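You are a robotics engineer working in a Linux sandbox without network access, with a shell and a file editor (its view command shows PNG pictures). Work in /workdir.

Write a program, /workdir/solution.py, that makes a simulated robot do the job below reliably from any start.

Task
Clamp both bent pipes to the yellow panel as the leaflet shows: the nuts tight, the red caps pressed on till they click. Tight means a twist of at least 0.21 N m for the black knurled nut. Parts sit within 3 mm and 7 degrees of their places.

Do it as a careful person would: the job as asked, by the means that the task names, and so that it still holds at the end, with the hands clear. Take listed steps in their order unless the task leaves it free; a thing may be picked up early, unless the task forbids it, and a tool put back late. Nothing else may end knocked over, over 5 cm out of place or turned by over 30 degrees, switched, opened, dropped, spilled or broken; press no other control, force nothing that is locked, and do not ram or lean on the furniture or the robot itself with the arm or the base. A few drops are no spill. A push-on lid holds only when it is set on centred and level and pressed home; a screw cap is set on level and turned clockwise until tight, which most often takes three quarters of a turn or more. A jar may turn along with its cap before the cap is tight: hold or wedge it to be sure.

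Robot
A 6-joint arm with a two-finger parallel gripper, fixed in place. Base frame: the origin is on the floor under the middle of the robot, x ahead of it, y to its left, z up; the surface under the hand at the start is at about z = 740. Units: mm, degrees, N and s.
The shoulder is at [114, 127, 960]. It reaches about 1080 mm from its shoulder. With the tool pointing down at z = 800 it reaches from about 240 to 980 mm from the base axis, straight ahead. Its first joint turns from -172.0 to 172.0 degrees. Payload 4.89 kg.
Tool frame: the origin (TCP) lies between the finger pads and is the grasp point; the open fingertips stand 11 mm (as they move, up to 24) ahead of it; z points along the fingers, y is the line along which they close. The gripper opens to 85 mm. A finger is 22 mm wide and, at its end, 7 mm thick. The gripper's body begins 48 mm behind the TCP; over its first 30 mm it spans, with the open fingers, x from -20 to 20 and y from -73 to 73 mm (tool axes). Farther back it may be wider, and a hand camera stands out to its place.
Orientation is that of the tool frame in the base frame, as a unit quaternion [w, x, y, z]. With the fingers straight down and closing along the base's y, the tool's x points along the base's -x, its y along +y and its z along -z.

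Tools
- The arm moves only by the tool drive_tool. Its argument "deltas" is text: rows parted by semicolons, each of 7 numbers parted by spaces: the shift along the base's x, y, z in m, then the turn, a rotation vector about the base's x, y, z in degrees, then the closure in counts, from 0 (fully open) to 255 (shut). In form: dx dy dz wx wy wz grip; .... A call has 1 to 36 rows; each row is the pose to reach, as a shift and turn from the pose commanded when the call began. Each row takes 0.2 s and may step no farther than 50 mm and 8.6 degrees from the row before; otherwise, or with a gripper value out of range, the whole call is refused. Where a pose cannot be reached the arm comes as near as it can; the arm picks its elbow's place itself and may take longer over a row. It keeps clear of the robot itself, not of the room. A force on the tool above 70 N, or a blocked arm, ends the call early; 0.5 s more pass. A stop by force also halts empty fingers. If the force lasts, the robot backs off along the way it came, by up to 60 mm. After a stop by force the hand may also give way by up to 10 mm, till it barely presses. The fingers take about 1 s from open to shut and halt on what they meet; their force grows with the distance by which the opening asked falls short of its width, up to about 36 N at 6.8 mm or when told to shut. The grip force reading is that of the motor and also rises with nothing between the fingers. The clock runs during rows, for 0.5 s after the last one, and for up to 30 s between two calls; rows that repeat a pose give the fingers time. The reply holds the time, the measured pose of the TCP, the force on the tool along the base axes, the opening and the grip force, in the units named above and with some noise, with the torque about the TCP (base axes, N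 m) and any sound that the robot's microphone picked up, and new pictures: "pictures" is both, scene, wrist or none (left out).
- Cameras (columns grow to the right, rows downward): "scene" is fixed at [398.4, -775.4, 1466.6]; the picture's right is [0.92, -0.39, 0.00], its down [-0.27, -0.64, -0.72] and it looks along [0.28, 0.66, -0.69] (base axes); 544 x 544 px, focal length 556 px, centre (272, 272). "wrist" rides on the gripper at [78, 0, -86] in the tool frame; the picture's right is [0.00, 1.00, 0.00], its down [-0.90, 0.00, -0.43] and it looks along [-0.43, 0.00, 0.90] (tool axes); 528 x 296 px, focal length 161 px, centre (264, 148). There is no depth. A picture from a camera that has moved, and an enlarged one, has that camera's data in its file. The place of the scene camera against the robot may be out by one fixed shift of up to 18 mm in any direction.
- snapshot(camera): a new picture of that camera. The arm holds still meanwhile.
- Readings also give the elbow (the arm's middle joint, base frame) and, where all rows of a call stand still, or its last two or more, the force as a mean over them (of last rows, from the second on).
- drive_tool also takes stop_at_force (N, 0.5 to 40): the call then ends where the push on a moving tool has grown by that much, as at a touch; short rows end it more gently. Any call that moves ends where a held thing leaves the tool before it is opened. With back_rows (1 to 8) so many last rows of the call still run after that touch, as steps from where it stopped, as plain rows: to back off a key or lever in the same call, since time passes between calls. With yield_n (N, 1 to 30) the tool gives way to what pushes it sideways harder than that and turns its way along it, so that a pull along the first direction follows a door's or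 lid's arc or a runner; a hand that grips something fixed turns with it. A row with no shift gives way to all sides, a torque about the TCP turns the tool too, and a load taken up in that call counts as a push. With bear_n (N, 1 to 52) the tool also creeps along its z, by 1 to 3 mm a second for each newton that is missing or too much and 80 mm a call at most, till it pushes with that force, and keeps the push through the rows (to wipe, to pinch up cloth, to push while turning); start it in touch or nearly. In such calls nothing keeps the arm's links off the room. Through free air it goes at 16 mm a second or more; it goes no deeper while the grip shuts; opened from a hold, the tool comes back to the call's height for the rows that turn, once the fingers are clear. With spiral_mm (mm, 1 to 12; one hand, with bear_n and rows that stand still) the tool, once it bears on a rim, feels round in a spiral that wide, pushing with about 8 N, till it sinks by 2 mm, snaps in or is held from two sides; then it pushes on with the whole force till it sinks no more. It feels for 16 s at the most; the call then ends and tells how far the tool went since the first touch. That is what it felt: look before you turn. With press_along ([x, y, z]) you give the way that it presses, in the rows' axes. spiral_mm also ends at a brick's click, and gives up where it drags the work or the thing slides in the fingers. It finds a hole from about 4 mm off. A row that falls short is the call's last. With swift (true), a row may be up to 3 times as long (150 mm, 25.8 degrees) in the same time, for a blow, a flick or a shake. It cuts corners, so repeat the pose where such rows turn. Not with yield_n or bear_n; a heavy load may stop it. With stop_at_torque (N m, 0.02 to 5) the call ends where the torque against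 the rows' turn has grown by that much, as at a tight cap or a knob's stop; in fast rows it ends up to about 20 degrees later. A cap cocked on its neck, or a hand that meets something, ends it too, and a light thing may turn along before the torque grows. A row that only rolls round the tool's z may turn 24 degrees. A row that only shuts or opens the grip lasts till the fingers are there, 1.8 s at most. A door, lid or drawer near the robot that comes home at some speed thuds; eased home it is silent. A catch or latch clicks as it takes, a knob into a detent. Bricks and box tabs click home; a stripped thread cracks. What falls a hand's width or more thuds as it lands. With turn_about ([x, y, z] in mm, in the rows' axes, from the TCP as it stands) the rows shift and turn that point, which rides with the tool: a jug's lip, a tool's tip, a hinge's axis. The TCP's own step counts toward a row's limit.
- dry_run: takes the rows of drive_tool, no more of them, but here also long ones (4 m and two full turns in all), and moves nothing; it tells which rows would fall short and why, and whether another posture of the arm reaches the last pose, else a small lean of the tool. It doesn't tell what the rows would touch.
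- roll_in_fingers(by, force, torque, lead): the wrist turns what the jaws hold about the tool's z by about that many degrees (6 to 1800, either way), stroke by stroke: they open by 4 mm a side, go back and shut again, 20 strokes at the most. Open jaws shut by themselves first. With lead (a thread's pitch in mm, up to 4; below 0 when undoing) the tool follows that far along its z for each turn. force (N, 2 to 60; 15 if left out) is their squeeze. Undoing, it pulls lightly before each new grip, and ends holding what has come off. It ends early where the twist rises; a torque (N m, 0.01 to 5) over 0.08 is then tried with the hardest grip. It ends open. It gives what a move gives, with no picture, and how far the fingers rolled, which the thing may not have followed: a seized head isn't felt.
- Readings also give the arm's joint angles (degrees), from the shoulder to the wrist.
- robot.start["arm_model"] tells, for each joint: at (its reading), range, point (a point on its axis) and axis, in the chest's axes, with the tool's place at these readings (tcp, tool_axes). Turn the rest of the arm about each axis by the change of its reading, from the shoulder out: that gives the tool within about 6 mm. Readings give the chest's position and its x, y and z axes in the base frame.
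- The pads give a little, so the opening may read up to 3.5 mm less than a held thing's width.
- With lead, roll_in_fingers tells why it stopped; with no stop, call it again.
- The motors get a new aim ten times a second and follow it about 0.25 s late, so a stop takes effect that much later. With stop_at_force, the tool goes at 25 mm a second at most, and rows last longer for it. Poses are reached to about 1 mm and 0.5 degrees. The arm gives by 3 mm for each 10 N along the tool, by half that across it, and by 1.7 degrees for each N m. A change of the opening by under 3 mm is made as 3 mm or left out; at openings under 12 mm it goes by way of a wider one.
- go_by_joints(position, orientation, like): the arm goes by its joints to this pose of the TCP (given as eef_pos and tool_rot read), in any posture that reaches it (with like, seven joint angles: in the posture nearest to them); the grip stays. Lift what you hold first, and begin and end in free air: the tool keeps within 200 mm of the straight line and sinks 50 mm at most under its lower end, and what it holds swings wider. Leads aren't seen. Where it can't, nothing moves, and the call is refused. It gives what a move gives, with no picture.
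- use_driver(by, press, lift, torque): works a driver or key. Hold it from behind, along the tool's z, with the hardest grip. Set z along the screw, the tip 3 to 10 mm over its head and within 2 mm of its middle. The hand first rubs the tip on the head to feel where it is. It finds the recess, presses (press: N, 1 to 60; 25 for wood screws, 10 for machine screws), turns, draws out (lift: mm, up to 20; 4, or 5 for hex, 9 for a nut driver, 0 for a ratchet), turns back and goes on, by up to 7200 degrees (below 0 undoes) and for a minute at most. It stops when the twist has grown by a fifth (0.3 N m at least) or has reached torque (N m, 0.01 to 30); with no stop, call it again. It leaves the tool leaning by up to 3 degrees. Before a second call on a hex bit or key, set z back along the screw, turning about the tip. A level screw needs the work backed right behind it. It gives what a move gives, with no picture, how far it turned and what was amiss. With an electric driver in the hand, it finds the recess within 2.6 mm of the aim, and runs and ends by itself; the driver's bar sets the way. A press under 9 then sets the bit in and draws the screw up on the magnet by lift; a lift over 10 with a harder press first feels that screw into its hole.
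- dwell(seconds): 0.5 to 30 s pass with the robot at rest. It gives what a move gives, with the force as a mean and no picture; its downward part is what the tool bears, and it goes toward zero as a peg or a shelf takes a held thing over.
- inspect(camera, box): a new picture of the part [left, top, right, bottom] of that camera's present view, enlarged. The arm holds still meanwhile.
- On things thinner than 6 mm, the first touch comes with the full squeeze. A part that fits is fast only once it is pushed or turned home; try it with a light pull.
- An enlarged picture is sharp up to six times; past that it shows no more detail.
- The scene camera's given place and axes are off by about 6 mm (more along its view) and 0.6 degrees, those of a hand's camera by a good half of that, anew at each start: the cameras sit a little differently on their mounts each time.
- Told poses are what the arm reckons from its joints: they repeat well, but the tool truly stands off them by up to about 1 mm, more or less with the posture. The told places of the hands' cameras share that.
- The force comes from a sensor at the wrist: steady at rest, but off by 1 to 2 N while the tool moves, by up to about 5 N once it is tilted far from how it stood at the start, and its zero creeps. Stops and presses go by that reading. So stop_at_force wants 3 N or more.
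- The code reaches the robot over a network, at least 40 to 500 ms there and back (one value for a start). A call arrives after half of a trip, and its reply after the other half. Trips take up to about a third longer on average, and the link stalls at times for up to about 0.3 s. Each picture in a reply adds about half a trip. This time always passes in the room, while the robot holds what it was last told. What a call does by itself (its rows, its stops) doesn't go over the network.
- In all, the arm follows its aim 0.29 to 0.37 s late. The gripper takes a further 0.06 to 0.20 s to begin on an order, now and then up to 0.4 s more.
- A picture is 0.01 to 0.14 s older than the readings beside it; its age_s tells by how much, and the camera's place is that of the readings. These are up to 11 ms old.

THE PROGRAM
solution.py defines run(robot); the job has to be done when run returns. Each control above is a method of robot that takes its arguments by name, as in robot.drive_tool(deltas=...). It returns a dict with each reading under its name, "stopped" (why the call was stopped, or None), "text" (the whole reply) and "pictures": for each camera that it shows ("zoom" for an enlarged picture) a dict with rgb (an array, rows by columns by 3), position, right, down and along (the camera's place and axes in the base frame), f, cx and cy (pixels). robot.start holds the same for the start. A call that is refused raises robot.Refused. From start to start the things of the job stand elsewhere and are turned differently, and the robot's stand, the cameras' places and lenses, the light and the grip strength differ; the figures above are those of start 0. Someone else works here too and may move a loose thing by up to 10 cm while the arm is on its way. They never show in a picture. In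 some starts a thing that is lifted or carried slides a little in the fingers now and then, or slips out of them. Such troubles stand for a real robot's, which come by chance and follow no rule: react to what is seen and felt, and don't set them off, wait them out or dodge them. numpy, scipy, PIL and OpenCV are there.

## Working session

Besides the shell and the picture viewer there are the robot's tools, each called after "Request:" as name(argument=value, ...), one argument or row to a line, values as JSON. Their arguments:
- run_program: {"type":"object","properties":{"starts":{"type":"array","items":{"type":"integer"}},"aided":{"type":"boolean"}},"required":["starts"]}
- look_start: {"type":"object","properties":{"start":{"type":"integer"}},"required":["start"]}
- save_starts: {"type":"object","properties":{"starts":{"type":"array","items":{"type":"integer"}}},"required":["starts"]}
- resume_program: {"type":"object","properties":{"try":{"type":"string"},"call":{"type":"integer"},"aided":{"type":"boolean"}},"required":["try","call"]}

Start 0 reads:
t: 0.0
eef_pos: [556.6, -66.2, 1078.7]
tool_rot: [0.0, 0.0, 1.0, 0.0]
ft_force: [-0.1, -0.2, -0.1]
ft_torque: [0.03, -0.01, 0.0]
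grip_width: 85.0
grasp_force: 0.0
joint angles: [-23.2, -0.5, 0.0, 100.0, 99.4, 90.0, -23.2]
elbow: [58.9, 8.1, 1385.0]
chest position: [0.2, 0.0, 959.9]
chest axes: [[1.0, 0.0004, 0.0], [-0.0004, 1.0, 0.0], [0.0, 0.0, 1.0]]
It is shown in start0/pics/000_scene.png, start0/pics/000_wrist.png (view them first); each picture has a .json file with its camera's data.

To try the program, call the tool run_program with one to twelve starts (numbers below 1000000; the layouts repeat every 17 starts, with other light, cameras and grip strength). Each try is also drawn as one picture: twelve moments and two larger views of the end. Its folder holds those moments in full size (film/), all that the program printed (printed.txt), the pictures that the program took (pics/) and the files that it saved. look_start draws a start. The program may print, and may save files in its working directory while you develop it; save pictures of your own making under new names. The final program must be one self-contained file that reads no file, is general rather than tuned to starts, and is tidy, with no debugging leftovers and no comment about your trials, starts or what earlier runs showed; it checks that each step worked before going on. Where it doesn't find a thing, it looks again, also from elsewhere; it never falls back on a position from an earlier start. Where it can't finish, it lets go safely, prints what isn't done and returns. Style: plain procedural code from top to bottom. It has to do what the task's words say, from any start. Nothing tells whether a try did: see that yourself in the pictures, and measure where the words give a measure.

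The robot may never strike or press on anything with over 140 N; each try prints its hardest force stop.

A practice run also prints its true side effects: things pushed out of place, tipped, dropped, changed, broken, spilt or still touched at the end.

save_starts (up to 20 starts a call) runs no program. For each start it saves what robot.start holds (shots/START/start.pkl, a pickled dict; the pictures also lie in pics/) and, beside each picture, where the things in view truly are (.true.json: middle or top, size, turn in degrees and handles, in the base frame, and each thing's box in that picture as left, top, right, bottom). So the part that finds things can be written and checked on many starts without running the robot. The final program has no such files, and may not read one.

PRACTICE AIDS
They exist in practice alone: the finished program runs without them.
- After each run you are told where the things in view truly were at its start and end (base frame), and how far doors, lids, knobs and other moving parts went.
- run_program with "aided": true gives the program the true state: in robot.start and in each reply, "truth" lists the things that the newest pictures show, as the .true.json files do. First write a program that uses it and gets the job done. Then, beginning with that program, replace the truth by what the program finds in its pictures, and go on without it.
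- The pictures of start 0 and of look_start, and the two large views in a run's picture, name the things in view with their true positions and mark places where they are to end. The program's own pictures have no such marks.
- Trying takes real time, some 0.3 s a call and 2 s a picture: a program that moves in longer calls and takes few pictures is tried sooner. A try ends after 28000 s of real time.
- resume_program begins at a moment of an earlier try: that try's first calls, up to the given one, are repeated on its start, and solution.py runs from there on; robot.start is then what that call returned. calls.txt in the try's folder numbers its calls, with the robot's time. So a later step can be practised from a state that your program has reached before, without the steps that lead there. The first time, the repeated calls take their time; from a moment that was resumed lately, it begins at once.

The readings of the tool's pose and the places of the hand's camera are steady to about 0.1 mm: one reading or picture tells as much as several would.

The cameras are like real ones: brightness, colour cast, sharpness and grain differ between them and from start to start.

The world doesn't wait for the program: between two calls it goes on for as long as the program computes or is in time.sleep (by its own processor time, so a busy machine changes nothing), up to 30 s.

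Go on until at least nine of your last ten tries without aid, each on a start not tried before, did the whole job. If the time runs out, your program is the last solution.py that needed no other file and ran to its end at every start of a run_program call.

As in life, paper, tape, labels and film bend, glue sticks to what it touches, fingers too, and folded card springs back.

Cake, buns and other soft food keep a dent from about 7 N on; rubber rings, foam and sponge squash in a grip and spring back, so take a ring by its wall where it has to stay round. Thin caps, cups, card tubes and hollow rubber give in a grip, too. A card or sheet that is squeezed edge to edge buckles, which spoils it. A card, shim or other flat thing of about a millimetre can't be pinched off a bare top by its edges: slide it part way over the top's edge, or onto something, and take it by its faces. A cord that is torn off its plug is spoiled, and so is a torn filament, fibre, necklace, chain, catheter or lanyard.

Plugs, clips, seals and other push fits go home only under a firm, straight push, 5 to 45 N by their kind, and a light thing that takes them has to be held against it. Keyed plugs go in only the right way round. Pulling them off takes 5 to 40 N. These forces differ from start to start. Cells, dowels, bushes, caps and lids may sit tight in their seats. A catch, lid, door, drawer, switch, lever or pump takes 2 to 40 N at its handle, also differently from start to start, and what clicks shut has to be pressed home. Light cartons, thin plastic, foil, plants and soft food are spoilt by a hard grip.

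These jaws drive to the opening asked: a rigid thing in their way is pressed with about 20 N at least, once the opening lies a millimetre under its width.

```bash
cd /workdir; ls -laR . | head -50; cat start0/pics/*.json
```

```text
.:
total 16
drwxr-xr-x  4 agent agent 4096 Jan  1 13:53 .
drwxr-xr-x 22 root  root  4096 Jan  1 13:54 ..
drwxr-xr-x  2 agent agent 4096 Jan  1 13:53 pics
drwxr-xr-x  3 agent agent 4096 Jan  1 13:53 start0

./pics:
total 8
drwxr-xr-x 2 agent agent 4096 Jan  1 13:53 .
drwxr-xr-x 4 agent agent 4096 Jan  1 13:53 ..

./start0:
total 12
drwxr-xr-x 3 agent agent 4096 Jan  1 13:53 .
drwxr-xr-x 4 agent agent 4096 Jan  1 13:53 ..
drwxr-xr-x 2 agent agent 4096 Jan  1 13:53 pics

./start0/pics:
total 772
drwxr-xr-x 2 agent agent   4096 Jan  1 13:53 .
drwxr-xr-x 3 agent agent   4096 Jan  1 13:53 ..
-rw-r--r-- 1 agent agent    195 Jan  1  1970 000_scene.json
-rw-r--r-- 1 agent agent 533925 Jan  1  1970 000_scene.png
-rw-r--r-- 1 agent agent    189 Jan  1  1970 000_wrist.json
-rw-r--r-- 1 agent agent 236590 Jan  1  1970 000_wrist.png
{"position": [398.4, -775.4, 1466.6], "right": [0.92, -0.3918, 0.0], "down": [-0.2722, -0.6392, -0.7193], "along": [0.2818, 0.6617, -0.6947], "f": 556.4, "cx": 272.0, "cy": 272.0, "age_s": 0.071}{"position": [479.2, -66.9, 1165.5], "right": [-0.0012, 1.0, 0.0012], "down": [0.9028, 0.0005, 0.43], "along": [0.43, 0.0015, -0.9028], "f": 161.4, "cx": 264.0, "cy": 148.0, "age_s": 0.074}
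```

View /workdir/start0/pics/000_scene.png

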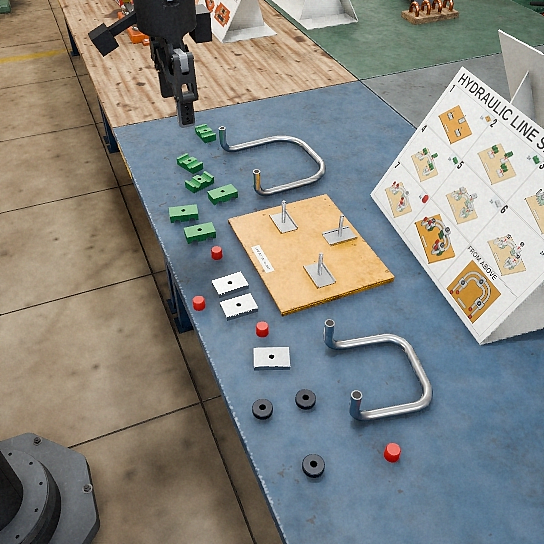

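View /workdir/start0/pics/000_wrist.png

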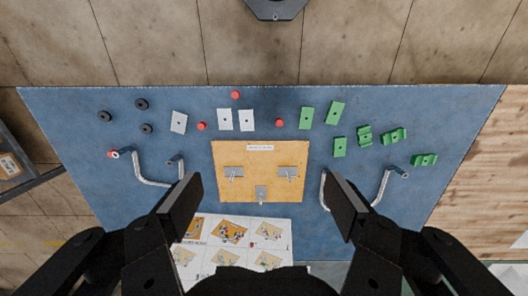

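Request:
look_start(
  start=0,
)

```text
t: 0.0
eef_pos: [556.6, -66.2, 1078.7]
tool_rot: [0.0, 0.0, 1.0, 0.0]
ft_force: [-0.1, -0.2, -0.1]
ft_torque: [0.03, -0.01, 0.0]
grip_width: 85.0
grasp_force: 0.0
joint angles: [-23.2, -0.5, 0.0, 100.0, 99.4, 90.0, -23.2]
elbow: [58.9, 8.1, 1385.0]
chest position: [0.2, 0.0, 959.9]
chest axes: [[1.0, 0.0004, 0.0], [-0.0004, 1.0, 0.0], [0.0, 0.0, 1.0]]
pictures: runs/001_start0/pics/000_scene.png, runs/001_start0/pics/000_wrist.png
```

Request:
save_starts(
  starts=[0,1,2,3,4,5,6,7,8,9,10,11,12,13,14,15,16],
)

```text
shots/0: start.pkl, 
shots/1: start.pkl, 
shots/2: start.pkl, 
shots/3: start.pkl, 
shots/4: start.pkl, 
shots/5: start.pkl, 
shots/6: start.pkl, 
shots/7: start.pkl, 
shots/8: start.pkl, 
shots/9: start.pkl, 
shots/10: start.pkl, 
shots/11: start.pkl, 
shots/12: start.pkl, 
shots/13: start.pkl, 
shots/14: start.pkl, 
shots/15: start.pkl, 
shots/16: start.pkl, 
```

```bash
cd /workdir; ls -R shots/0 runs; cat shots/0/pics/000_scene.true.json; echo; python3 -c "
import pickle
d=pickle.load(open('shots/0/start.pkl','rb'))
for k,v in d.items():
    if k!='pictures': print(k, v)
"; nproc; free -g; python3 -V; pip list 2>/dev/null
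```

```text
runs:
001_start0

runs/001_start0:
pics

runs/001_start0/pics:
000_scene.json
000_scene.png
000_wrist.json
000_wrist.png

shots/0:
pics
start.pkl

shots/0/pics:
000_scene.json
000_scene.png
000_wrist.json
000_wrist.png

stopped None
text t: 0.0
eef_pos: [556.6, -66.2, 1078.7]
tool_rot: [0.0, 0.0, 1.0, 0.0]
ft_force: [-0.1, -0.2, -0.1]
ft_torque: [0.03, -0.01, 0.0]
grip_width: 85.0
grasp_force: 0.0
joint angles: [-23.2, -0.5, 0.0, 100.0, 99.4, 90.0, -23.2]
elbow: [58.9, 8.1, 1385.0]
chest position: [0.2, 0.0, 959.9]
chest axes: [[1.0, 0.0004, 0.0], [-0.0004, 1.0, 0.0], [0.0, 0.0, 1.0]]
t 0.0
eef_pos [556.6, -66.2, 1078.7]
tool_rot [0.0, 0.0, 1.0, 0.0]
ft_force [-0.1, -0.2, -0.1]
ft_torque [0.03, -0.01, 0.0]
grip_width 85.0
grasp_force 0.0
joint angles [-23.2, -0.5, 0.0, 100.0, 99.4, 90.0, -23.2]
elbow [58.9, 8.1, 1385.0]
chest position [0.2, 0.0, 959.9]
chest axes [[1.0, 0.0004, 0.0], [-0.0004, 1.0, 0.0], [0.0, 0.0, 1.0]]
arm_model {'at': [-23.16, -0.53, 0.0, 99.96, 99.42, 89.99, -23.17], 'range': [[-170.0, 170.0], [-95.0, 112.0], [0.0, 0.0], [2.0, 164.0], [-66.0, 273.0], [-170.0, 170.0], [-175.0, 175.0]], 'point': [[60.0, 0.0, 0.0], [114.3, 126.9, 0.0], [114.3, 126.9, 0.0], [59.1, 8.0, 425.0], [414.7, -144.1, 360.7], [464.6, -27.3, 360.7], [556.5, -66.6, 260.7]], 'axis': [[0.0, 0.0, 1.0], [0.3933, 0.9194, 0.0], [0.0, 0.0, 0.0], [0.3933, 0.9194, 0.0], [-0.3933, -0.9194, 0.0], [-0.9194, 0.3933, 0.0002], [-0.0001, 0.0002, -1.0]], 'slides': [False, False, False, False, False, False, False], 'tcp': [556.5, -66.6, 118.7], 'tool_axes': [[-1.0, -0.0003, 0.0001], [-0.0003, 1.0, 0.0002], [-0.0001, 0.0002, -1.0]]}
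2
               total        used        free      shared  buff/cache   available
Mem:               3           0           3           0           0           3
Swap:              0           0           0
Python 3.13.15cat: shots/0/pics/000_scene.true.json: No such file or directory
```

View /workdir/runs/001_start0/pics/000_scene.png

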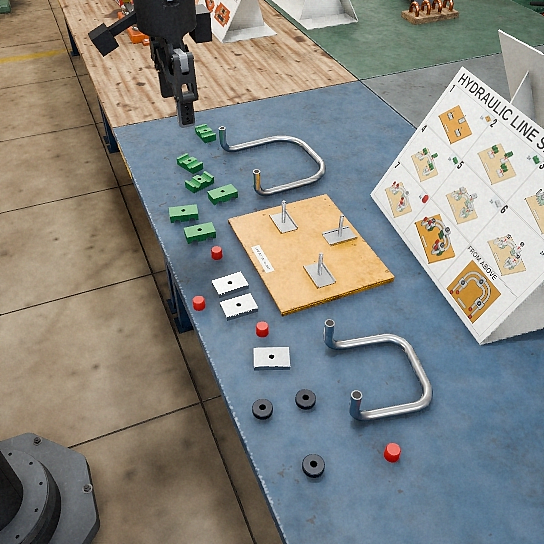

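```bash
cd /workdir; find shots -name '*.true*' | head; cat > solution.py <<'EOF'
import pickle
def run(robot):
    print(robot.start.keys())
    print(robot.start.get('truth'))
    r = robot.inspect(camera='scene', box=[364,50,544,350])
    print(r.keys(), r['text'])
    print({k:v for k,v in r['pictures']['zoom'].items() if k!='rgb'}, r['pictures']['zoom']['rgb'].shape)
    print(r.get('truth'))
    r = robot.inspect(camera='scene', box=[400,90,500,190])
    r = robot.inspect(camera='scene', box=[380,160,480,260])
    r = robot.inspect(camera='scene', box=[430,230,530,330])
    r = robot.inspect(camera='scene', box=[220,180,400,320])
    r = robot.inspect(camera='scene', box=[160,115,250,250])
    r = robot.inspect(camera='wrist', box=[160,200,320,296])
    print({k:v for k,v in r['pictures']['zoom'].items() if k!='rgb'}, r['pictures']['zoom']['rgb'].shape)
    r = robot.inspect(camera='wrist', box=[200,130,320,210])
    r = robot.inspect(camera='wrist', box=[0,0,528,296])
    print({k:v for k,v in r['pictures']['zoom'].items() if k!='rgb'}, r['pictures']['zoom']['rgb'].shape)
    print(r['t'])
EOF
python3 - <<'EOF'
from PIL import Image
W=Image.new('RGB',(544*4,544*2))
for i in range(8):
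    W.paste(Image.open(f'/workdir/shots/{i+1}/pics/000_scene.png'),(544*(i%4),544*(i//4)))
W.save('/workdir/pics/m1.png')
W=Image.new('RGB',(544*4,544*2))
for i in range(8):
    W.paste(Image.open(f'/workdir/shots/{i+9}/pics/000_scene.png'),(544*(i%4),544*(i//4)))
W.save('/workdir/pics/m2.png')
W=Image.new('RGB',(528*4,296*4))
for i in range(16):
    W.paste(Image.open(f'/workdir/shots/{i+1}/pics/000_wrist.png'),(528*(i%4),296*(i//4)))
W.save('/workdir/pics/m3.png')
EOF
```

```text
(no output)
```

Request:
run_program(
  starts=[0],
  aided=true,
)

```text
start 0: the program crashed; ended at 1 s after 9 calls; force stops 0; side effects: none; picture: runs/003_start0/film.png
truly, at the start (base frame, mm): 
truly, at the end (base frame, mm): 
dict_keys(['stopped', 'text', 't', 'eef_pos', 'tool_rot', 'ft_force', 'ft_torque', 'grip_width', 'grasp_force', 'joint angles', 'elbow', 'chest position', 'chest axes', 'truth', 'pictures', 'arm_model'])
[]
dict_keys(['stopped', 'text', '1.81 times; it has an f, cx and cy of its own', 'truth', 'pictures']) 1.81 times; it has an f, cx and cy of its own
{'position': array([ 398.4, -775.4, 1466.6]), 'right': array([ 0.92  , -0.3918,  0.    ]), 'down': array([-0.2722, -0.6392, -0.7193]), 'along': array([ 0.2818,  0.6617, -0.6947]), 'f': 1008.9, 'cx': 50.8, 'cy': 402.6, 'age_s': 0.088} (544, 544, 3)
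[]
{'position': array([ 479.1,  -67.2, 1165.5]), 'right': array([-9.0e-04,  1.0e+00,  1.1e-03]), 'down': array([9.028e-01, 3.000e-04, 4.300e-01]), 'along': array([ 0.43  ,  0.0014, -0.9028]), 'f': 497.6, 'cx': 338.0, 'cy': -160.3, 'age_s': 0.076} (296, 528, 3)
{'position': array([ 479.1,  -67.2, 1165.5]), 'right': array([-0.0011,  1.    ,  0.0012]), 'down': array([9.028e-01, 5.000e-04, 4.300e-01]), 'along': array([ 0.43  ,  0.0015, -0.9028]), 'f': 161.4, 'cx': 264.0, 'cy': 148.0, 'age_s': 0.089} (296, 528, 3)
Traceback (most recent call last):
  File "solution.py", line 19, in run
    print(r['t'])
          ~^^^^^
KeyError: 't'
```

```bash
cd /workdir; ls -R runs/003_start0; cat runs/003_start0/calls.txt; python3 - <<'EOF'
from PIL import Image
import glob
fs=sorted(glob.glob('/workdir/runs/003_start0/pics/*zoom*.png'))
print(fs)
W=Image.new('RGB',(544*3,544*2))
for i,f in enumerate(fs[:6]):
    W.paste(Image.open(f),(544*(i%3),544*(i//3)))
W.save('/workdir/pics/z.png')
EOF
```

```text
runs/003_start0:
calls.txt
film
film.png
pics
printed.txt
solution.py

runs/003_start0/film:
00_0s.png
01_0s.png
02_0s.png
03_0s.png
04_0s.png
05_0s.png
06_1s.png
07_1s.png
08_1s.png
09_1s.png
10_1s.png
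11_1s.png

runs/003_start0/pics:
000_scene.json
000_scene.png
000_wrist.json
000_wrist.png
001_zoom.json
001_zoom.png
002_zoom.json
002_zoom.png
003_zoom.json
003_zoom.png
004_zoom.json
004_zoom.png
005_zoom.json
005_zoom.png
006_zoom.json
006_zoom.png
007_zoom.json
007_zoom.png
008_zoom.json
008_zoom.png
009_zoom.json
009_zoom.png
1 0.1 s inspect
2 0.1 s inspect
3 0.2 s inspect
4 0.3 s inspect
5 0.4 s inspect
6 0.5 s inspect
7 0.6 s inspect
8 0.7 s inspect
9 0.8 s inspect
['/workdir/runs/003_start0/pics/001_zoom.png', '/workdir/runs/003_start0/pics/002_zoom.png', '/workdir/runs/003_start0/pics/003_zoom.png', '/workdir/runs/003_start0/pics/004_zoom.png', '/workdir/runs/003_start0/pics/005_zoom.png', '/workdir/runs/003_start0/pics/006_zoom.png', '/workdir/runs/003_start0/pics/007_zoom.png', '/workdir/runs/003_start0/pics/008_zoom.png', '/workdir/runs/003_start0/pics/009_zoom.png']
```

View /workdir/pics/z.png

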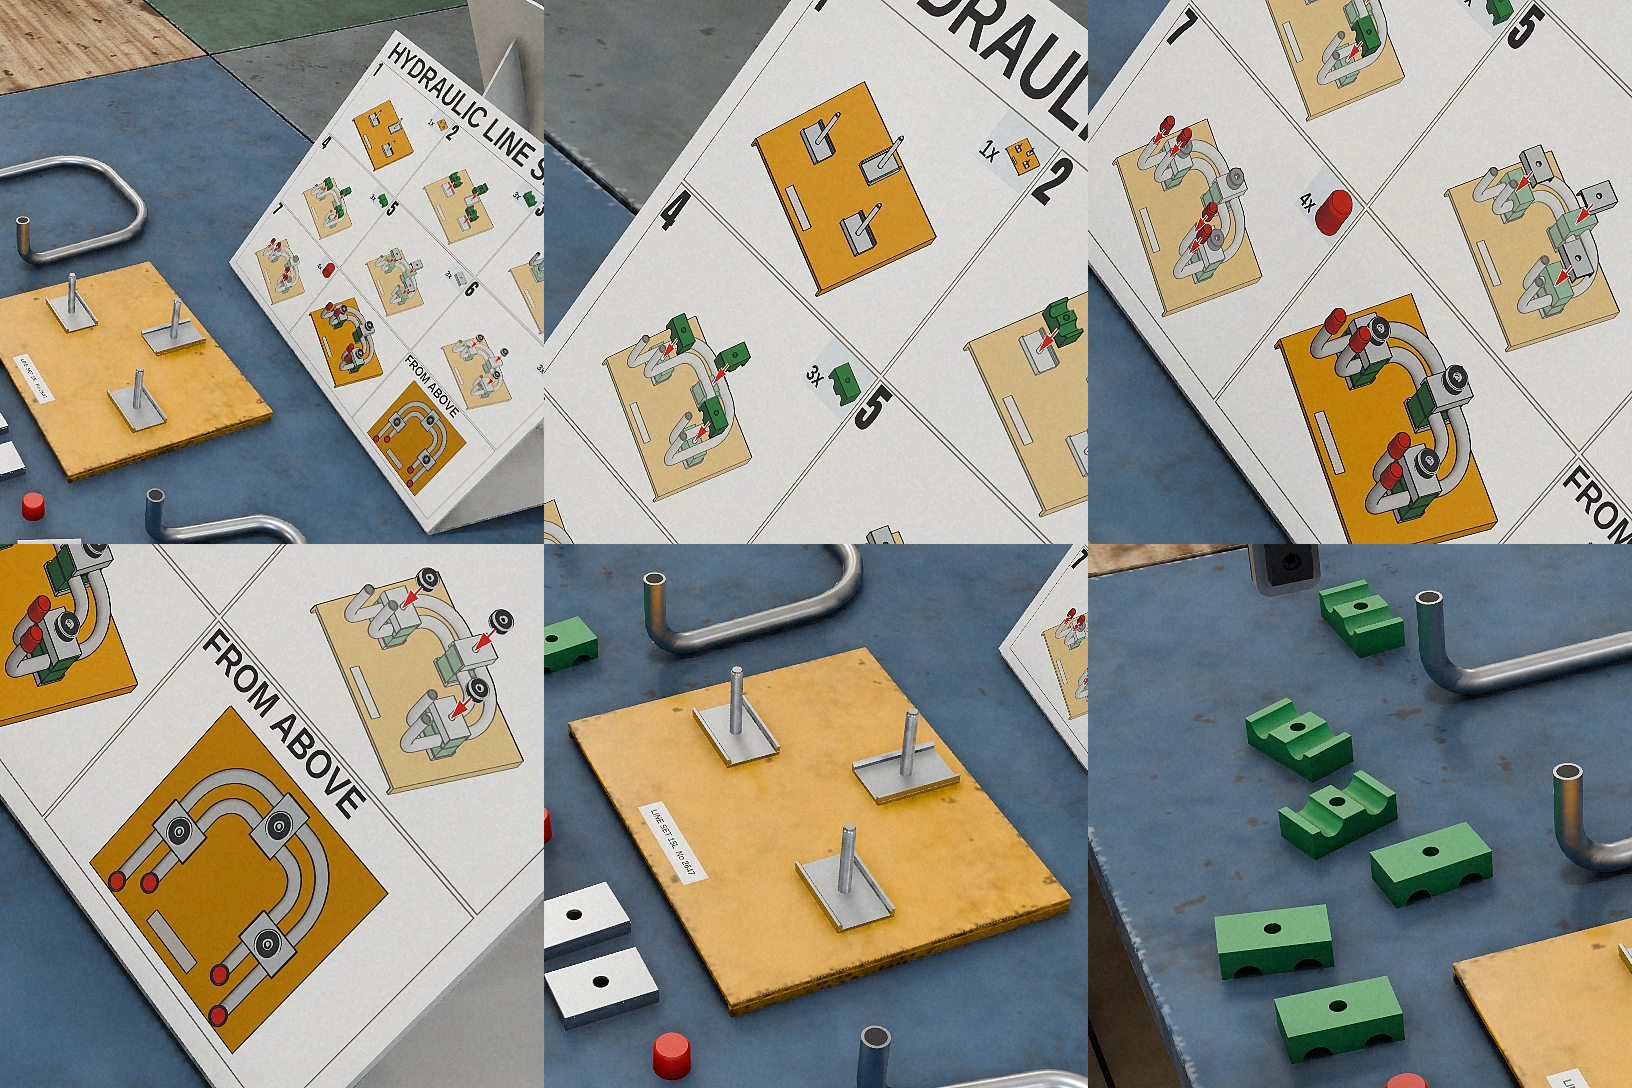

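View /workdir/pics/m1.png

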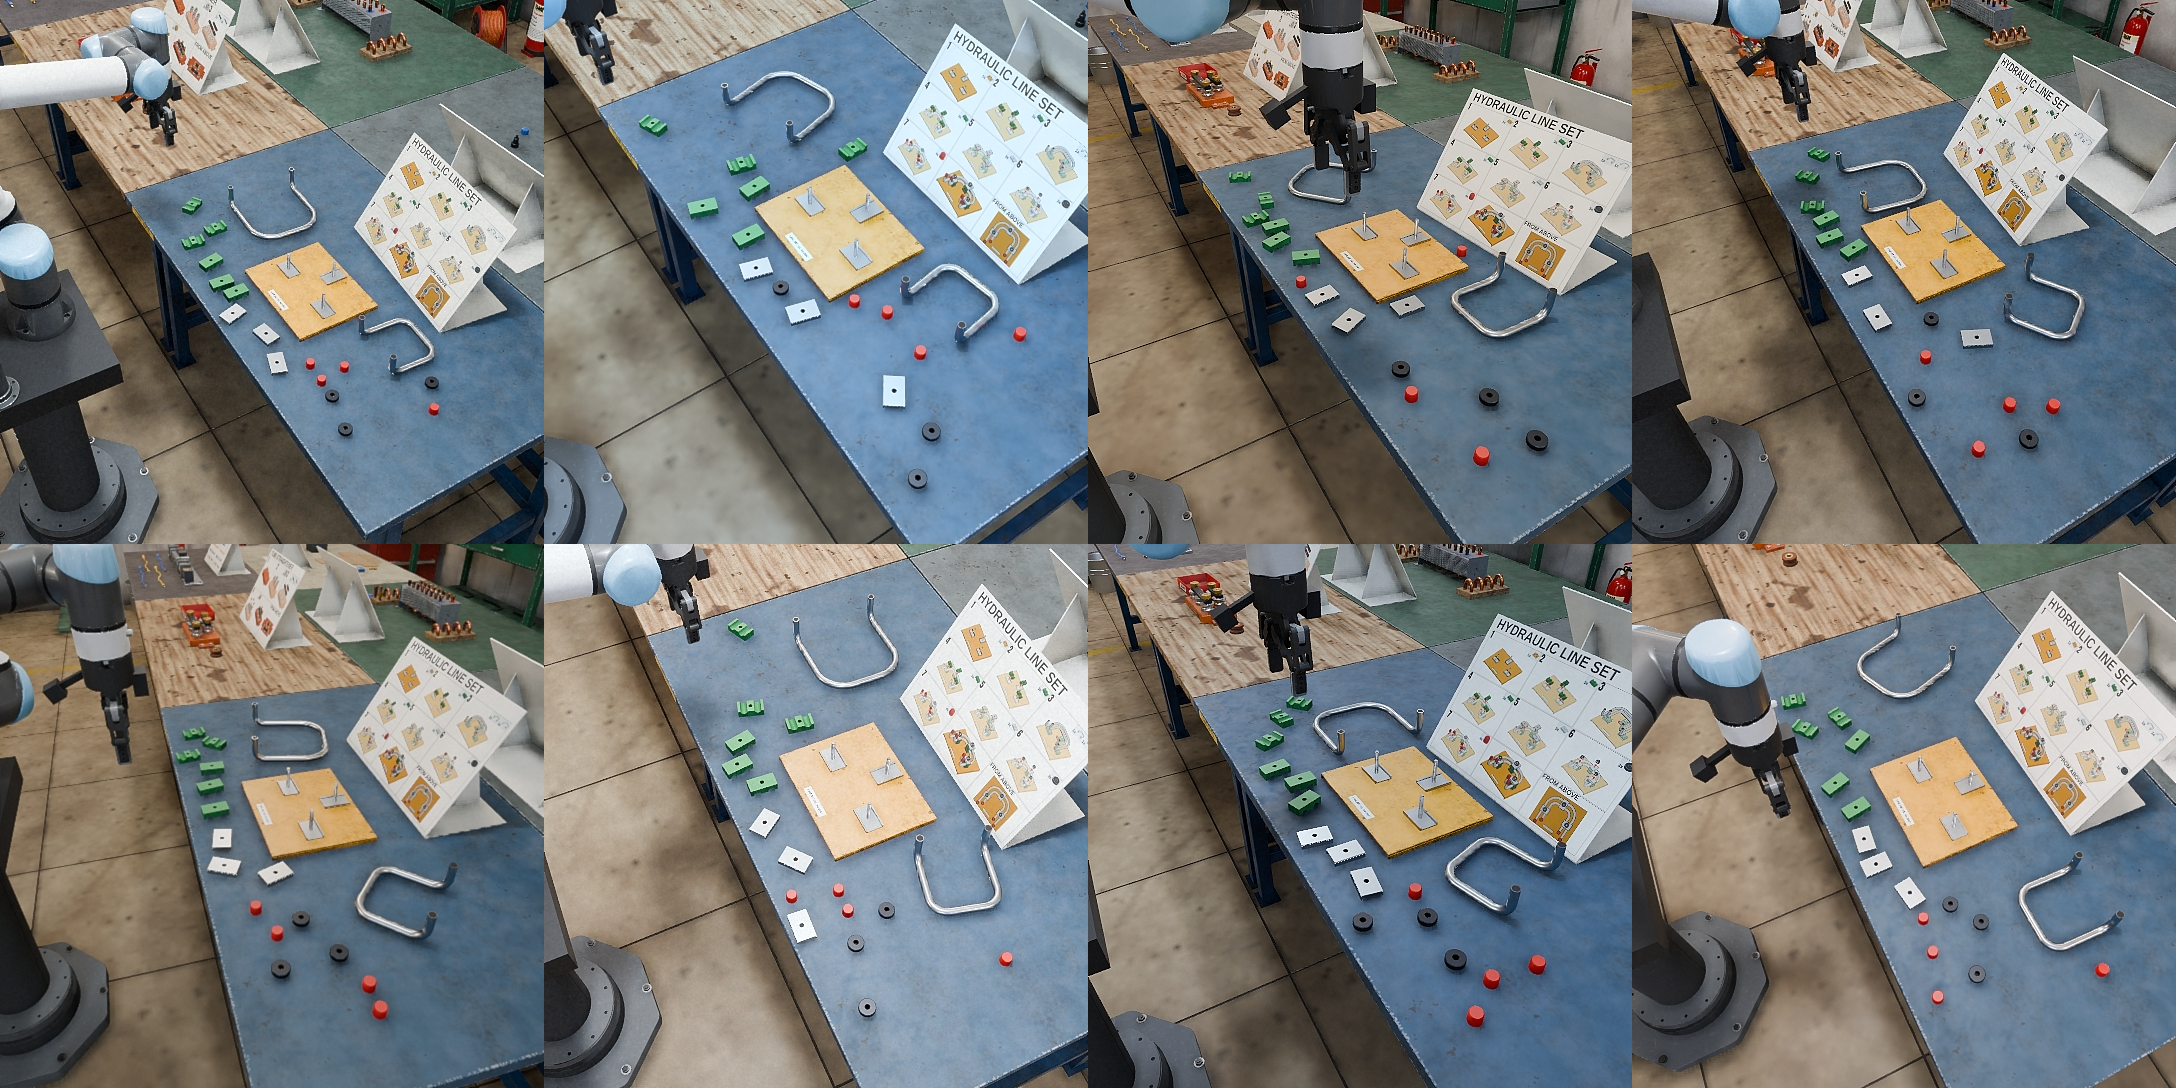

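View /workdir/pics/m3.png

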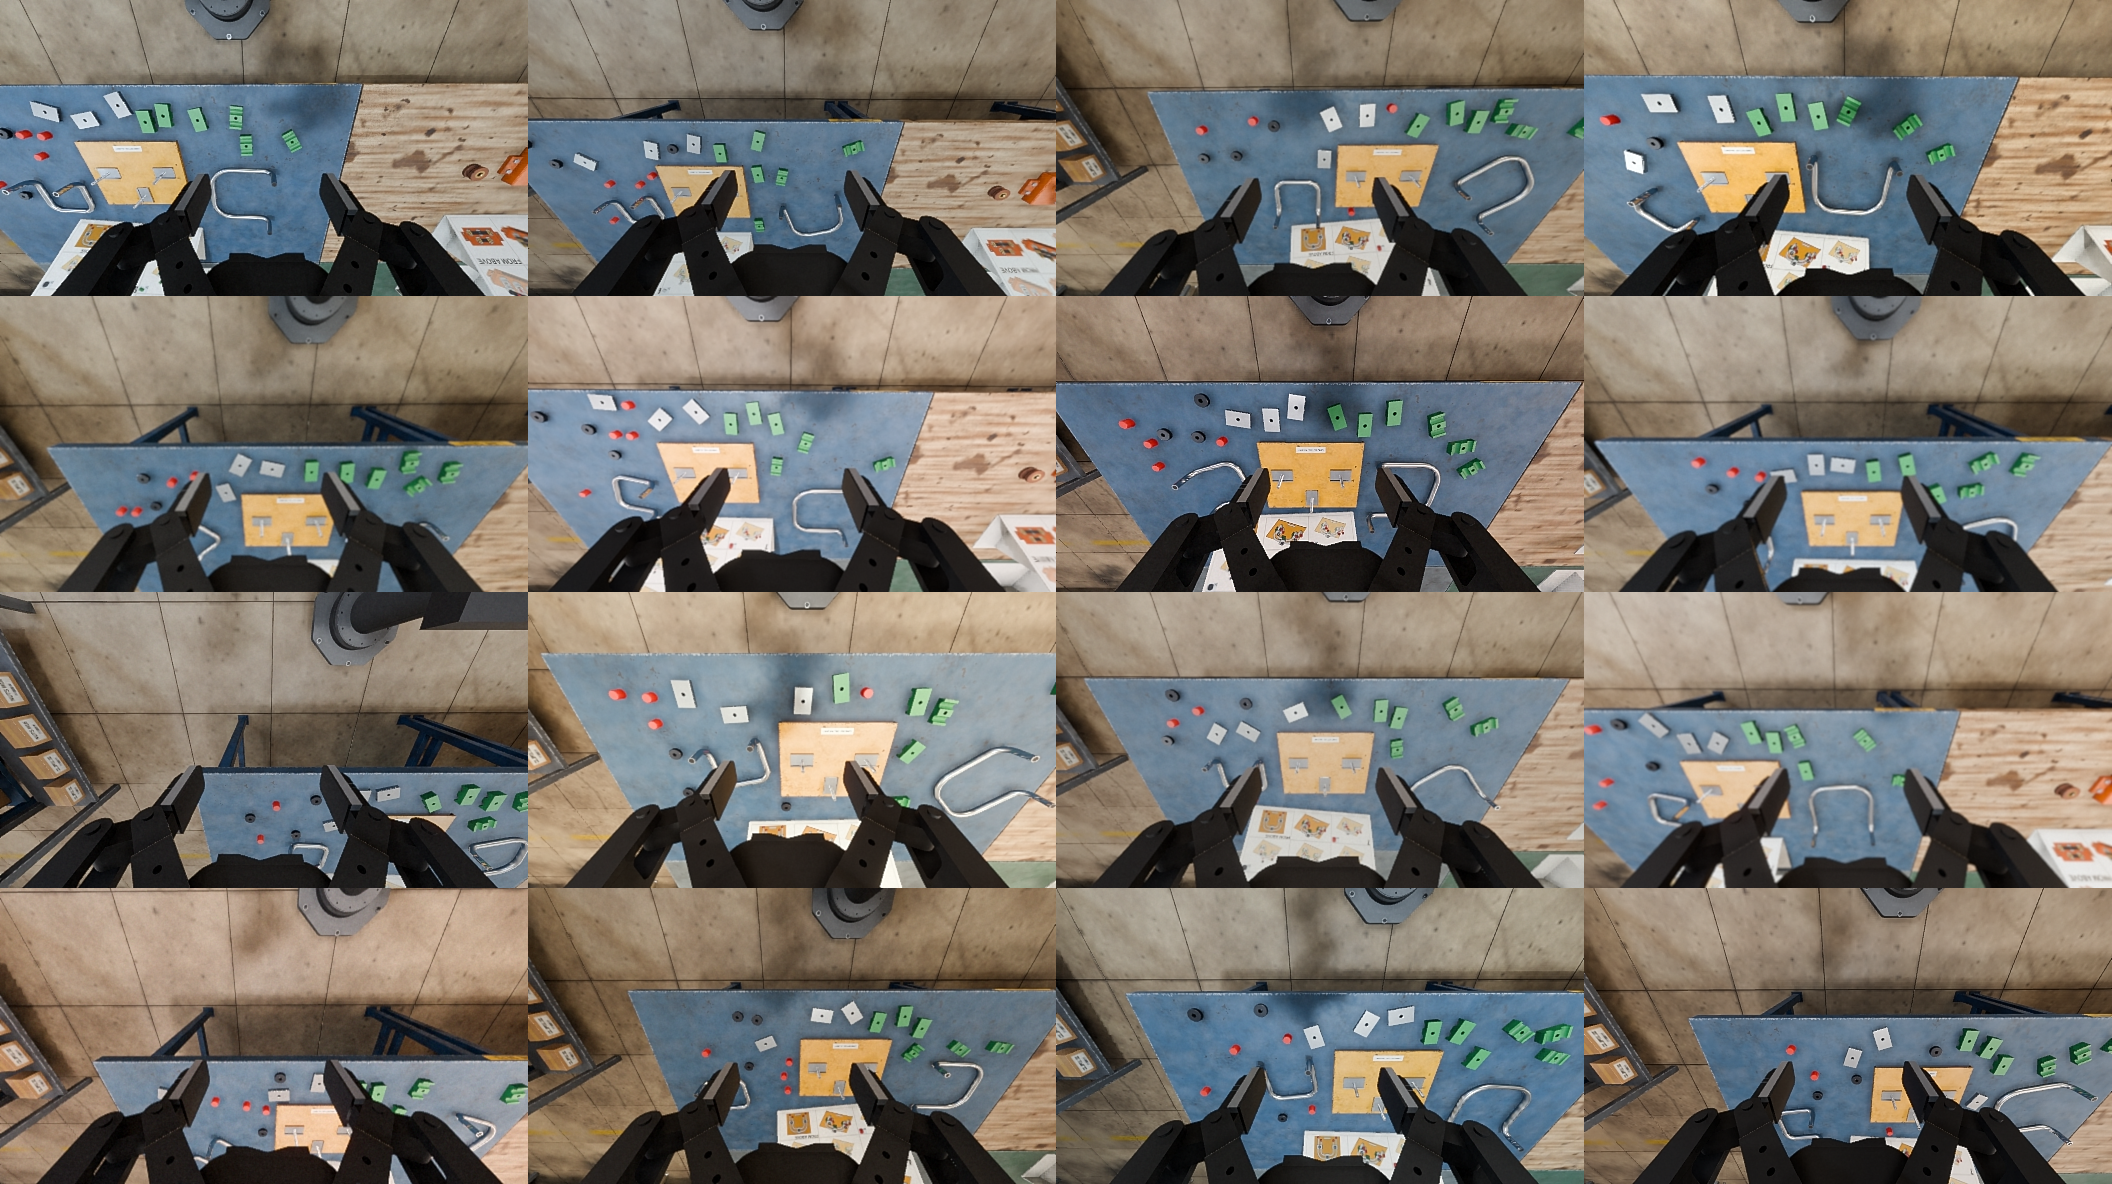

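View /workdir/pics/m2.png

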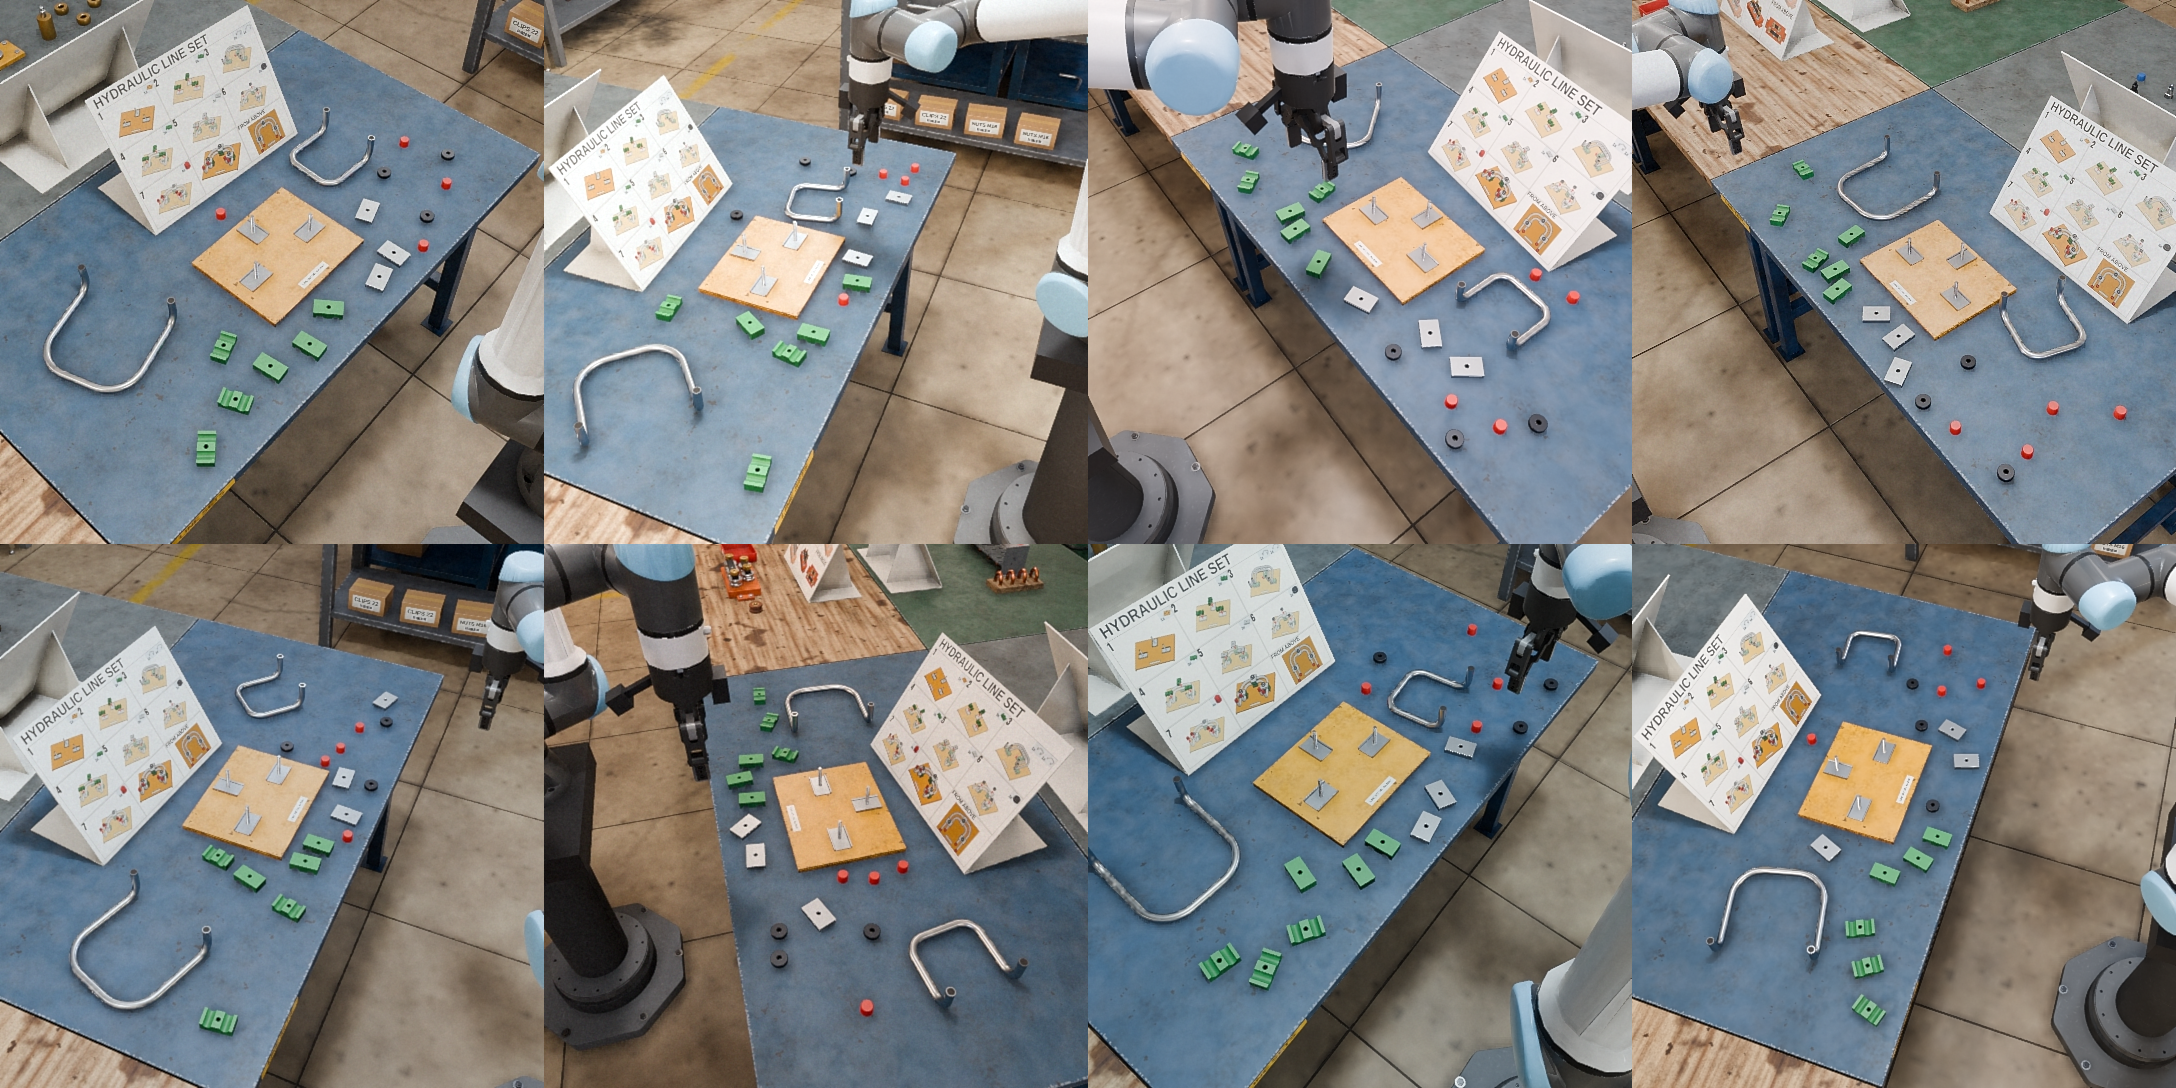

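```bash
cd /workdir; python3 -c "
import pickle, numpy as np
for i in range(17):
    d=pickle.load(open(f'shots/{i}/start.pkl','rb'))
    w=d['pictures']['wrist']; s=d['pictures']['scene']
    print(i,d['eef_pos'],d['tool_rot'],d['joint angles'],d['chest position'])
    print('    w',w['position']-d['eef_pos'],w['along'],w['f'],'s',s['position'],s['along'],s['f'])
import cv2, scipy; print(cv2.__version__, scipy.__version__, np.__version__)
try:
    import matplotlib; print(matplotlib.__version__)
except Exception as e: print(e)
"
```

```text
0 [556.6, -66.2, 1078.7] [0.0, 0.0, 1.0, 0.0] [-23.2, -0.5, 0.0, 100.0, 99.4, 90.0, -23.2] [0.2, 0.0, 959.9]
    w [-77.4  -0.7  86.8] [ 0.43    0.0015 -0.9028] 161.4 s [ 398.4 -775.4 1466.6] [ 0.2818  0.6617 -0.6947] 556.4
1 [467.0, 192.1, 1055.6] [0.0, 0.0, 1.0, 0.0] [7.9, -7.2, 0.0, 109.6, 102.4, 90.0, 7.9] [0.1, -0.0, 960.0]
    w [-76.7  -0.2  86.9] [ 4.310e-01 -5.000e-04 -9.024e-01] 161.4 s [  -72.4 -1292.4  2043.7] [ 0.36    0.6379 -0.6808] 747.3
2 [516.5, 159.7, 1083.7] [0.0, 0.0, 1.0, 0.0] [3.2, -3.1, 0.0, 101.7, 98.6, 90.0, 3.2] [0.1, 0.0, 959.9]
    w [-77.    0.   86.8] [ 4.304e-01  1.000e-04 -9.026e-01] 161.4 s [ 248.2 -908.1 1875.8] [ 0.3419  0.5083 -0.7904] 747.3
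3 [554.5, -264.9, 1058.5] [-0.001, 0.0, 1.0, 0.0] [-42.0, 8.3, 0.0, 93.5, 101.8, 90.1, -42.0] [0.1, 0.1, 959.8]
    w [-76.7   0.   87. ] [ 4.288e-01 -8.000e-04 -9.034e-01] 161.4 s [ 253.4 -869.1 1401.7] [ 0.3919  0.6989 -0.5983] 524.0
4 [530.4, 179.8, 1010.5] [-0.002, 0.0, 1.0, 0.001] [5.4, 2.3, 0.0, 107.4, 109.5, 89.9, 5.5] [-0.0, -0.1, 960.0]
    w [-76.7   0.   86.9] [ 4.295e-01 -4.000e-04 -9.031e-01] 161.4 s [ 271.3 -784.3 1503.5] [ 0.3428  0.6255 -0.7009] 489.4
5 [423.0, -250.0, 999.3] [0.001, 0.001, 1.0, 0.0] [-52.3, -6.2, 0.0, 117.3, 111.1, 89.9, -52.2] [-0.1, -0.1, 960.1]
    w [-76.9   0.1  86.8] [ 4.327e-01 -7.000e-04 -9.015e-01] 161.4 s [  459.2 -1019.7  1419.2] [ 0.2189  0.7619 -0.6096] 513.8
6 [538.2, 162.0, 1072.6] [-0.001, 0.0, 1.0, 0.0] [3.3, 0.2, 0.0, 100.2, 100.3, 89.9, 3.3] [-0.0, -0.0, 959.9]
    w [-76.5  -0.4  87.1] [ 0.4298 -0.001  -0.9029] 161.4 s [ 331.7 -822.  1947.7] [ 0.2285  0.503  -0.8335] 721.8
7 [515.7, -51.6, 1023.2] [0.0, -0.002, 1.0, -0.001] [-23.4, -4.7, 0.0, 112.3, 107.6, 90.1, -23.6] [0.2, 0.0, 960.1]
    w [-76.7  -0.3  86.1] [ 4.307e-01  9.000e-04 -9.025e-01] 161.4 s [ 256.2 -787.3 1392.9] [ 0.3642  0.6796 -0.6368] 545.2
8 [440.8, -143.6, 994.9] [0.001, -0.001, 1.0, -0.001] [-39.9, -11.2, 0.0, 122.1, 111.1, 90.0, -40.0] [0.1, 0.1, 959.9]
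    w [-77.    0.2  87. ] [ 4.321e-01 -3.000e-04 -9.018e-01] 161.4 s [ 420.4 -677.9 1693.1] [ 0.2338  0.49   -0.8398] 522.2
9 [289.4, -490.5, 991.5] [-0.001, 0.001, 1.0, -0.001] [-79.2, 8.3, 0.0, 103.8, 112.2, 90.1, -79.1] [-0.0, 0.2, 959.8]
    w [-76.6   0.1  86.7] [ 0.4288 -0.0022 -0.9034] 161.4 s [ 103.   615.9 1922.8] [ 0.4036 -0.4463 -0.7987] 747.3
10 [562.0, -84.1, 1004.4] [0.0, 0.0, 1.0, 0.0] [-24.8, 3.3, 0.0, 107.4, 110.6, 90.0, -24.8] [0.2, -0.1, 959.9]
    w [-77.   -0.2  86.7] [ 0.4307  0.0012 -0.9025] 161.4 s [ 201.8 1036.3 1712. ] [ 0.2899 -0.6988 -0.6539] 696.9
11 [608.1, -144.2, 1079.1] [0.0, 0.0, 1.0, 0.0] [-28.5, 8.5, 0.0, 90.2, 98.7, 90.0, -28.5] [0.0, -0.0, 960.2]
    w [-76.8  -0.3  86.3] [ 4.307e-01  5.000e-04 -9.025e-01] 161.4 s [ 308.3 -665.1 1581.6] [ 0.3627  0.4803 -0.7986] 524.6
12 [589.4, 248.9, 1039.5] [0.0, 0.0, 1.0, 0.0] [11.9, 12.1, 0.0, 91.8, 103.8, 90.0, 12.0] [0.1, 0.0, 960.0]
    w [-76.8   0.   87. ] [ 0.4303  0.0012 -0.9027] 161.4 s [ 217.1 -871.  1845.2] [ 0.4032  0.5539 -0.7284] 695.6
13 [412.3, -394.5, 987.5] [0.0, -0.001, 1.0, 0.0] [-62.9, 6.9, 0.0, 106.0, 112.9, 90.0, -63.0] [0.2, 0.0, 960.0]
    w [-76.9  -0.3  86.8] [ 4.282e-01 -2.000e-04 -9.037e-01] 161.4 s [ 339.9  763.4 1848.4] [ 0.2812 -0.6339 -0.7205] 728.9
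14 [422.1, -336.0, 1088.2] [0.0, 0.0, 1.0, 0.0] [-58.6, -1.7, 0.0, 99.7, 98.0, 90.0, -58.6] [-0.0, 0.0, 959.9]
    w [-76.8   0.1  86.7] [ 4.311e-01 -8.000e-04 -9.023e-01] 161.4 s [ 442.6 -929.3 1576.3] [ 0.1624  0.6719 -0.7227] 532.6
15 [481.2, -348.1, 1012.3] [-0.001, -0.001, 1.0, -0.001] [-53.7, 7.9, 0.0, 100.9, 108.9, 90.1, -53.9] [0.0, 0.0, 959.9]
    w [-76.8  -0.1  86.8] [ 4.287e-01 -1.000e-04 -9.034e-01] 161.4 s [ 263.8  344.1 1635.8] [ 0.3444 -0.4315 -0.8338] 574.5
16 [518.5, -286.3, 1022.3] [0.0, 0.0, 1.0, 0.0] [-46.3, 6.7, 0.0, 100.7, 107.5, 90.0, -46.3] [-0.0, 0.1, 960.0]
    w [-76.7  -0.2  86.9] [ 4.302e-01 -5.000e-04 -9.028e-01] 161.4 s [ 457.2  709.6 2026.4] [ 0.1724 -0.4955 -0.8513] 684.0
4.12.0 1.16.1 2.3.5
No module named 'matplotlib'
```

```bash
mkdir -p /workdir/dev; cd /workdir; cat > dev/mv.py <<'EOF'
import numpy as np, pickle
from scipy.spatial.transform import Rotation as Rot
DOWN = np.array([[-1.,0,0],[0,1,0],[0,0,-1]])
def Rz(a): return Rot.from_euler('z',a,degrees=True).as_matrix()
def Ry(a): return Rot.from_euler('y',a,degrees=True).as_matrix()
def Rx(a): return Rot.from_euler('x',a,degrees=True).as_matrix()
class S: pass
def init(robot):
    S.robot=robot; S.r=robot.start; S.grip=0; S.log=[]
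def pos(): return np.array(S.r['eef_pos'],float)
def rot():
    w,x,y,z=S.r['tool_rot']; return Rot.from_quat([x,y,z,w]).as_matrix()
def drive(rows,**kw):
    S.r=S.robot.drive_tool(deltas='; '.join(' '.join(f'{v:.5f}' for v in r[:6])+f' {int(r[6])}' for r in rows),**kw)
    return S.r
def goto(p=None,R=None,grip=None,step=40,astep=8,hold=0,**kw):
    if grip is not None: S.grip=grip
    d=np.zeros(3) if p is None else np.array(p,float)-pos()
    w=np.zeros(3) if R is None else Rot.from_matrix(R@rot().T).as_rotvec(degrees=True)
    n=int(max(1,np.ceil(np.linalg.norm(d)/step),np.ceil(np.linalg.norm(w)/astep)))
    rows=[[*(d*k/n/1000),*(w*k/n),S.grip] for k in range(1,n+1)]
    rows+=[rows[-1]]*hold
    return drive(rows,**kw)
def shot(name,box=None,cam='wrist'):
    r=S.robot.snapshot(camera=cam) if box is None else S.robot.inspect(camera=cam,box=[int(b) for b in box])
    p=list(r['pictures'].values())[0]
    p=dict(p); p['name']=name; p['eef']=pos(); p['R']=rot(); p['width']=S.r['grip_width']; p['joints']=S.r.get('joint angles')
    S.log.append(p); return p
def save(fn): pickle.dump(S.log,open(fn,'wb'))
def proj(p,X):
    d=np.asarray(X,float)-p['position']
    z=d@p['along']; return np.stack([p['cx']+p['f']*(d@p['right'])/z,p['cy']+p['f']*(d@p['down'])/z],-1)
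def back(p,uv,z):
    uv=np.asarray(uv,float)
    d=p['along']+((uv[...,0:1]-p['cx'])*p['right']+(uv[...,1:2]-p['cy'])*p['down'])/p['f']
    return p['position']+d*((z-p['position'][2])/d[...,2:3])
EOF
cat > dev/top.py <<'EOF'
import sys; sys.path.insert(0,'/workdir/dev')
from mv import *
import cv2
def top(p,z,x0,x1,y0,y1,s):
    xs=np.arange(x1,x0,-s); ys=np.arange(y1,y0,-s)
    X=np.stack(list(np.meshgrid(xs,ys,indexing='ij'))+[np.full((len(xs),len(ys)),z)],-1)
    uv=proj(p,X).astype(np.float32)-0.5
    return cv2.remap(p['rgb'],uv[...,0],uv[...,1],cv2.INTER_LINEAR)
if __name__=='__main__':
    d=pickle.load(open('/workdir/shots/0/start.pkl','rb'))
    ims=[top(d['pictures'][c],740,450,1050,-700,600,1) for c in ('scene','wrist')]
    for im in ims:
        for x in range(500,1050,100): cv2.putText(im,str(x),(0,1050-x),0,.5,(255,255,0))
        for y in range(-600,600,100): cv2.putText(im,str(y),(600-y,590),0,.5,(255,255,0))
    cv2.imwrite('/workdir/pics/t.png',np.vstack(ims)[...,::-1])
EOF
python3 dev/top.py
```

```text
(no output)
```

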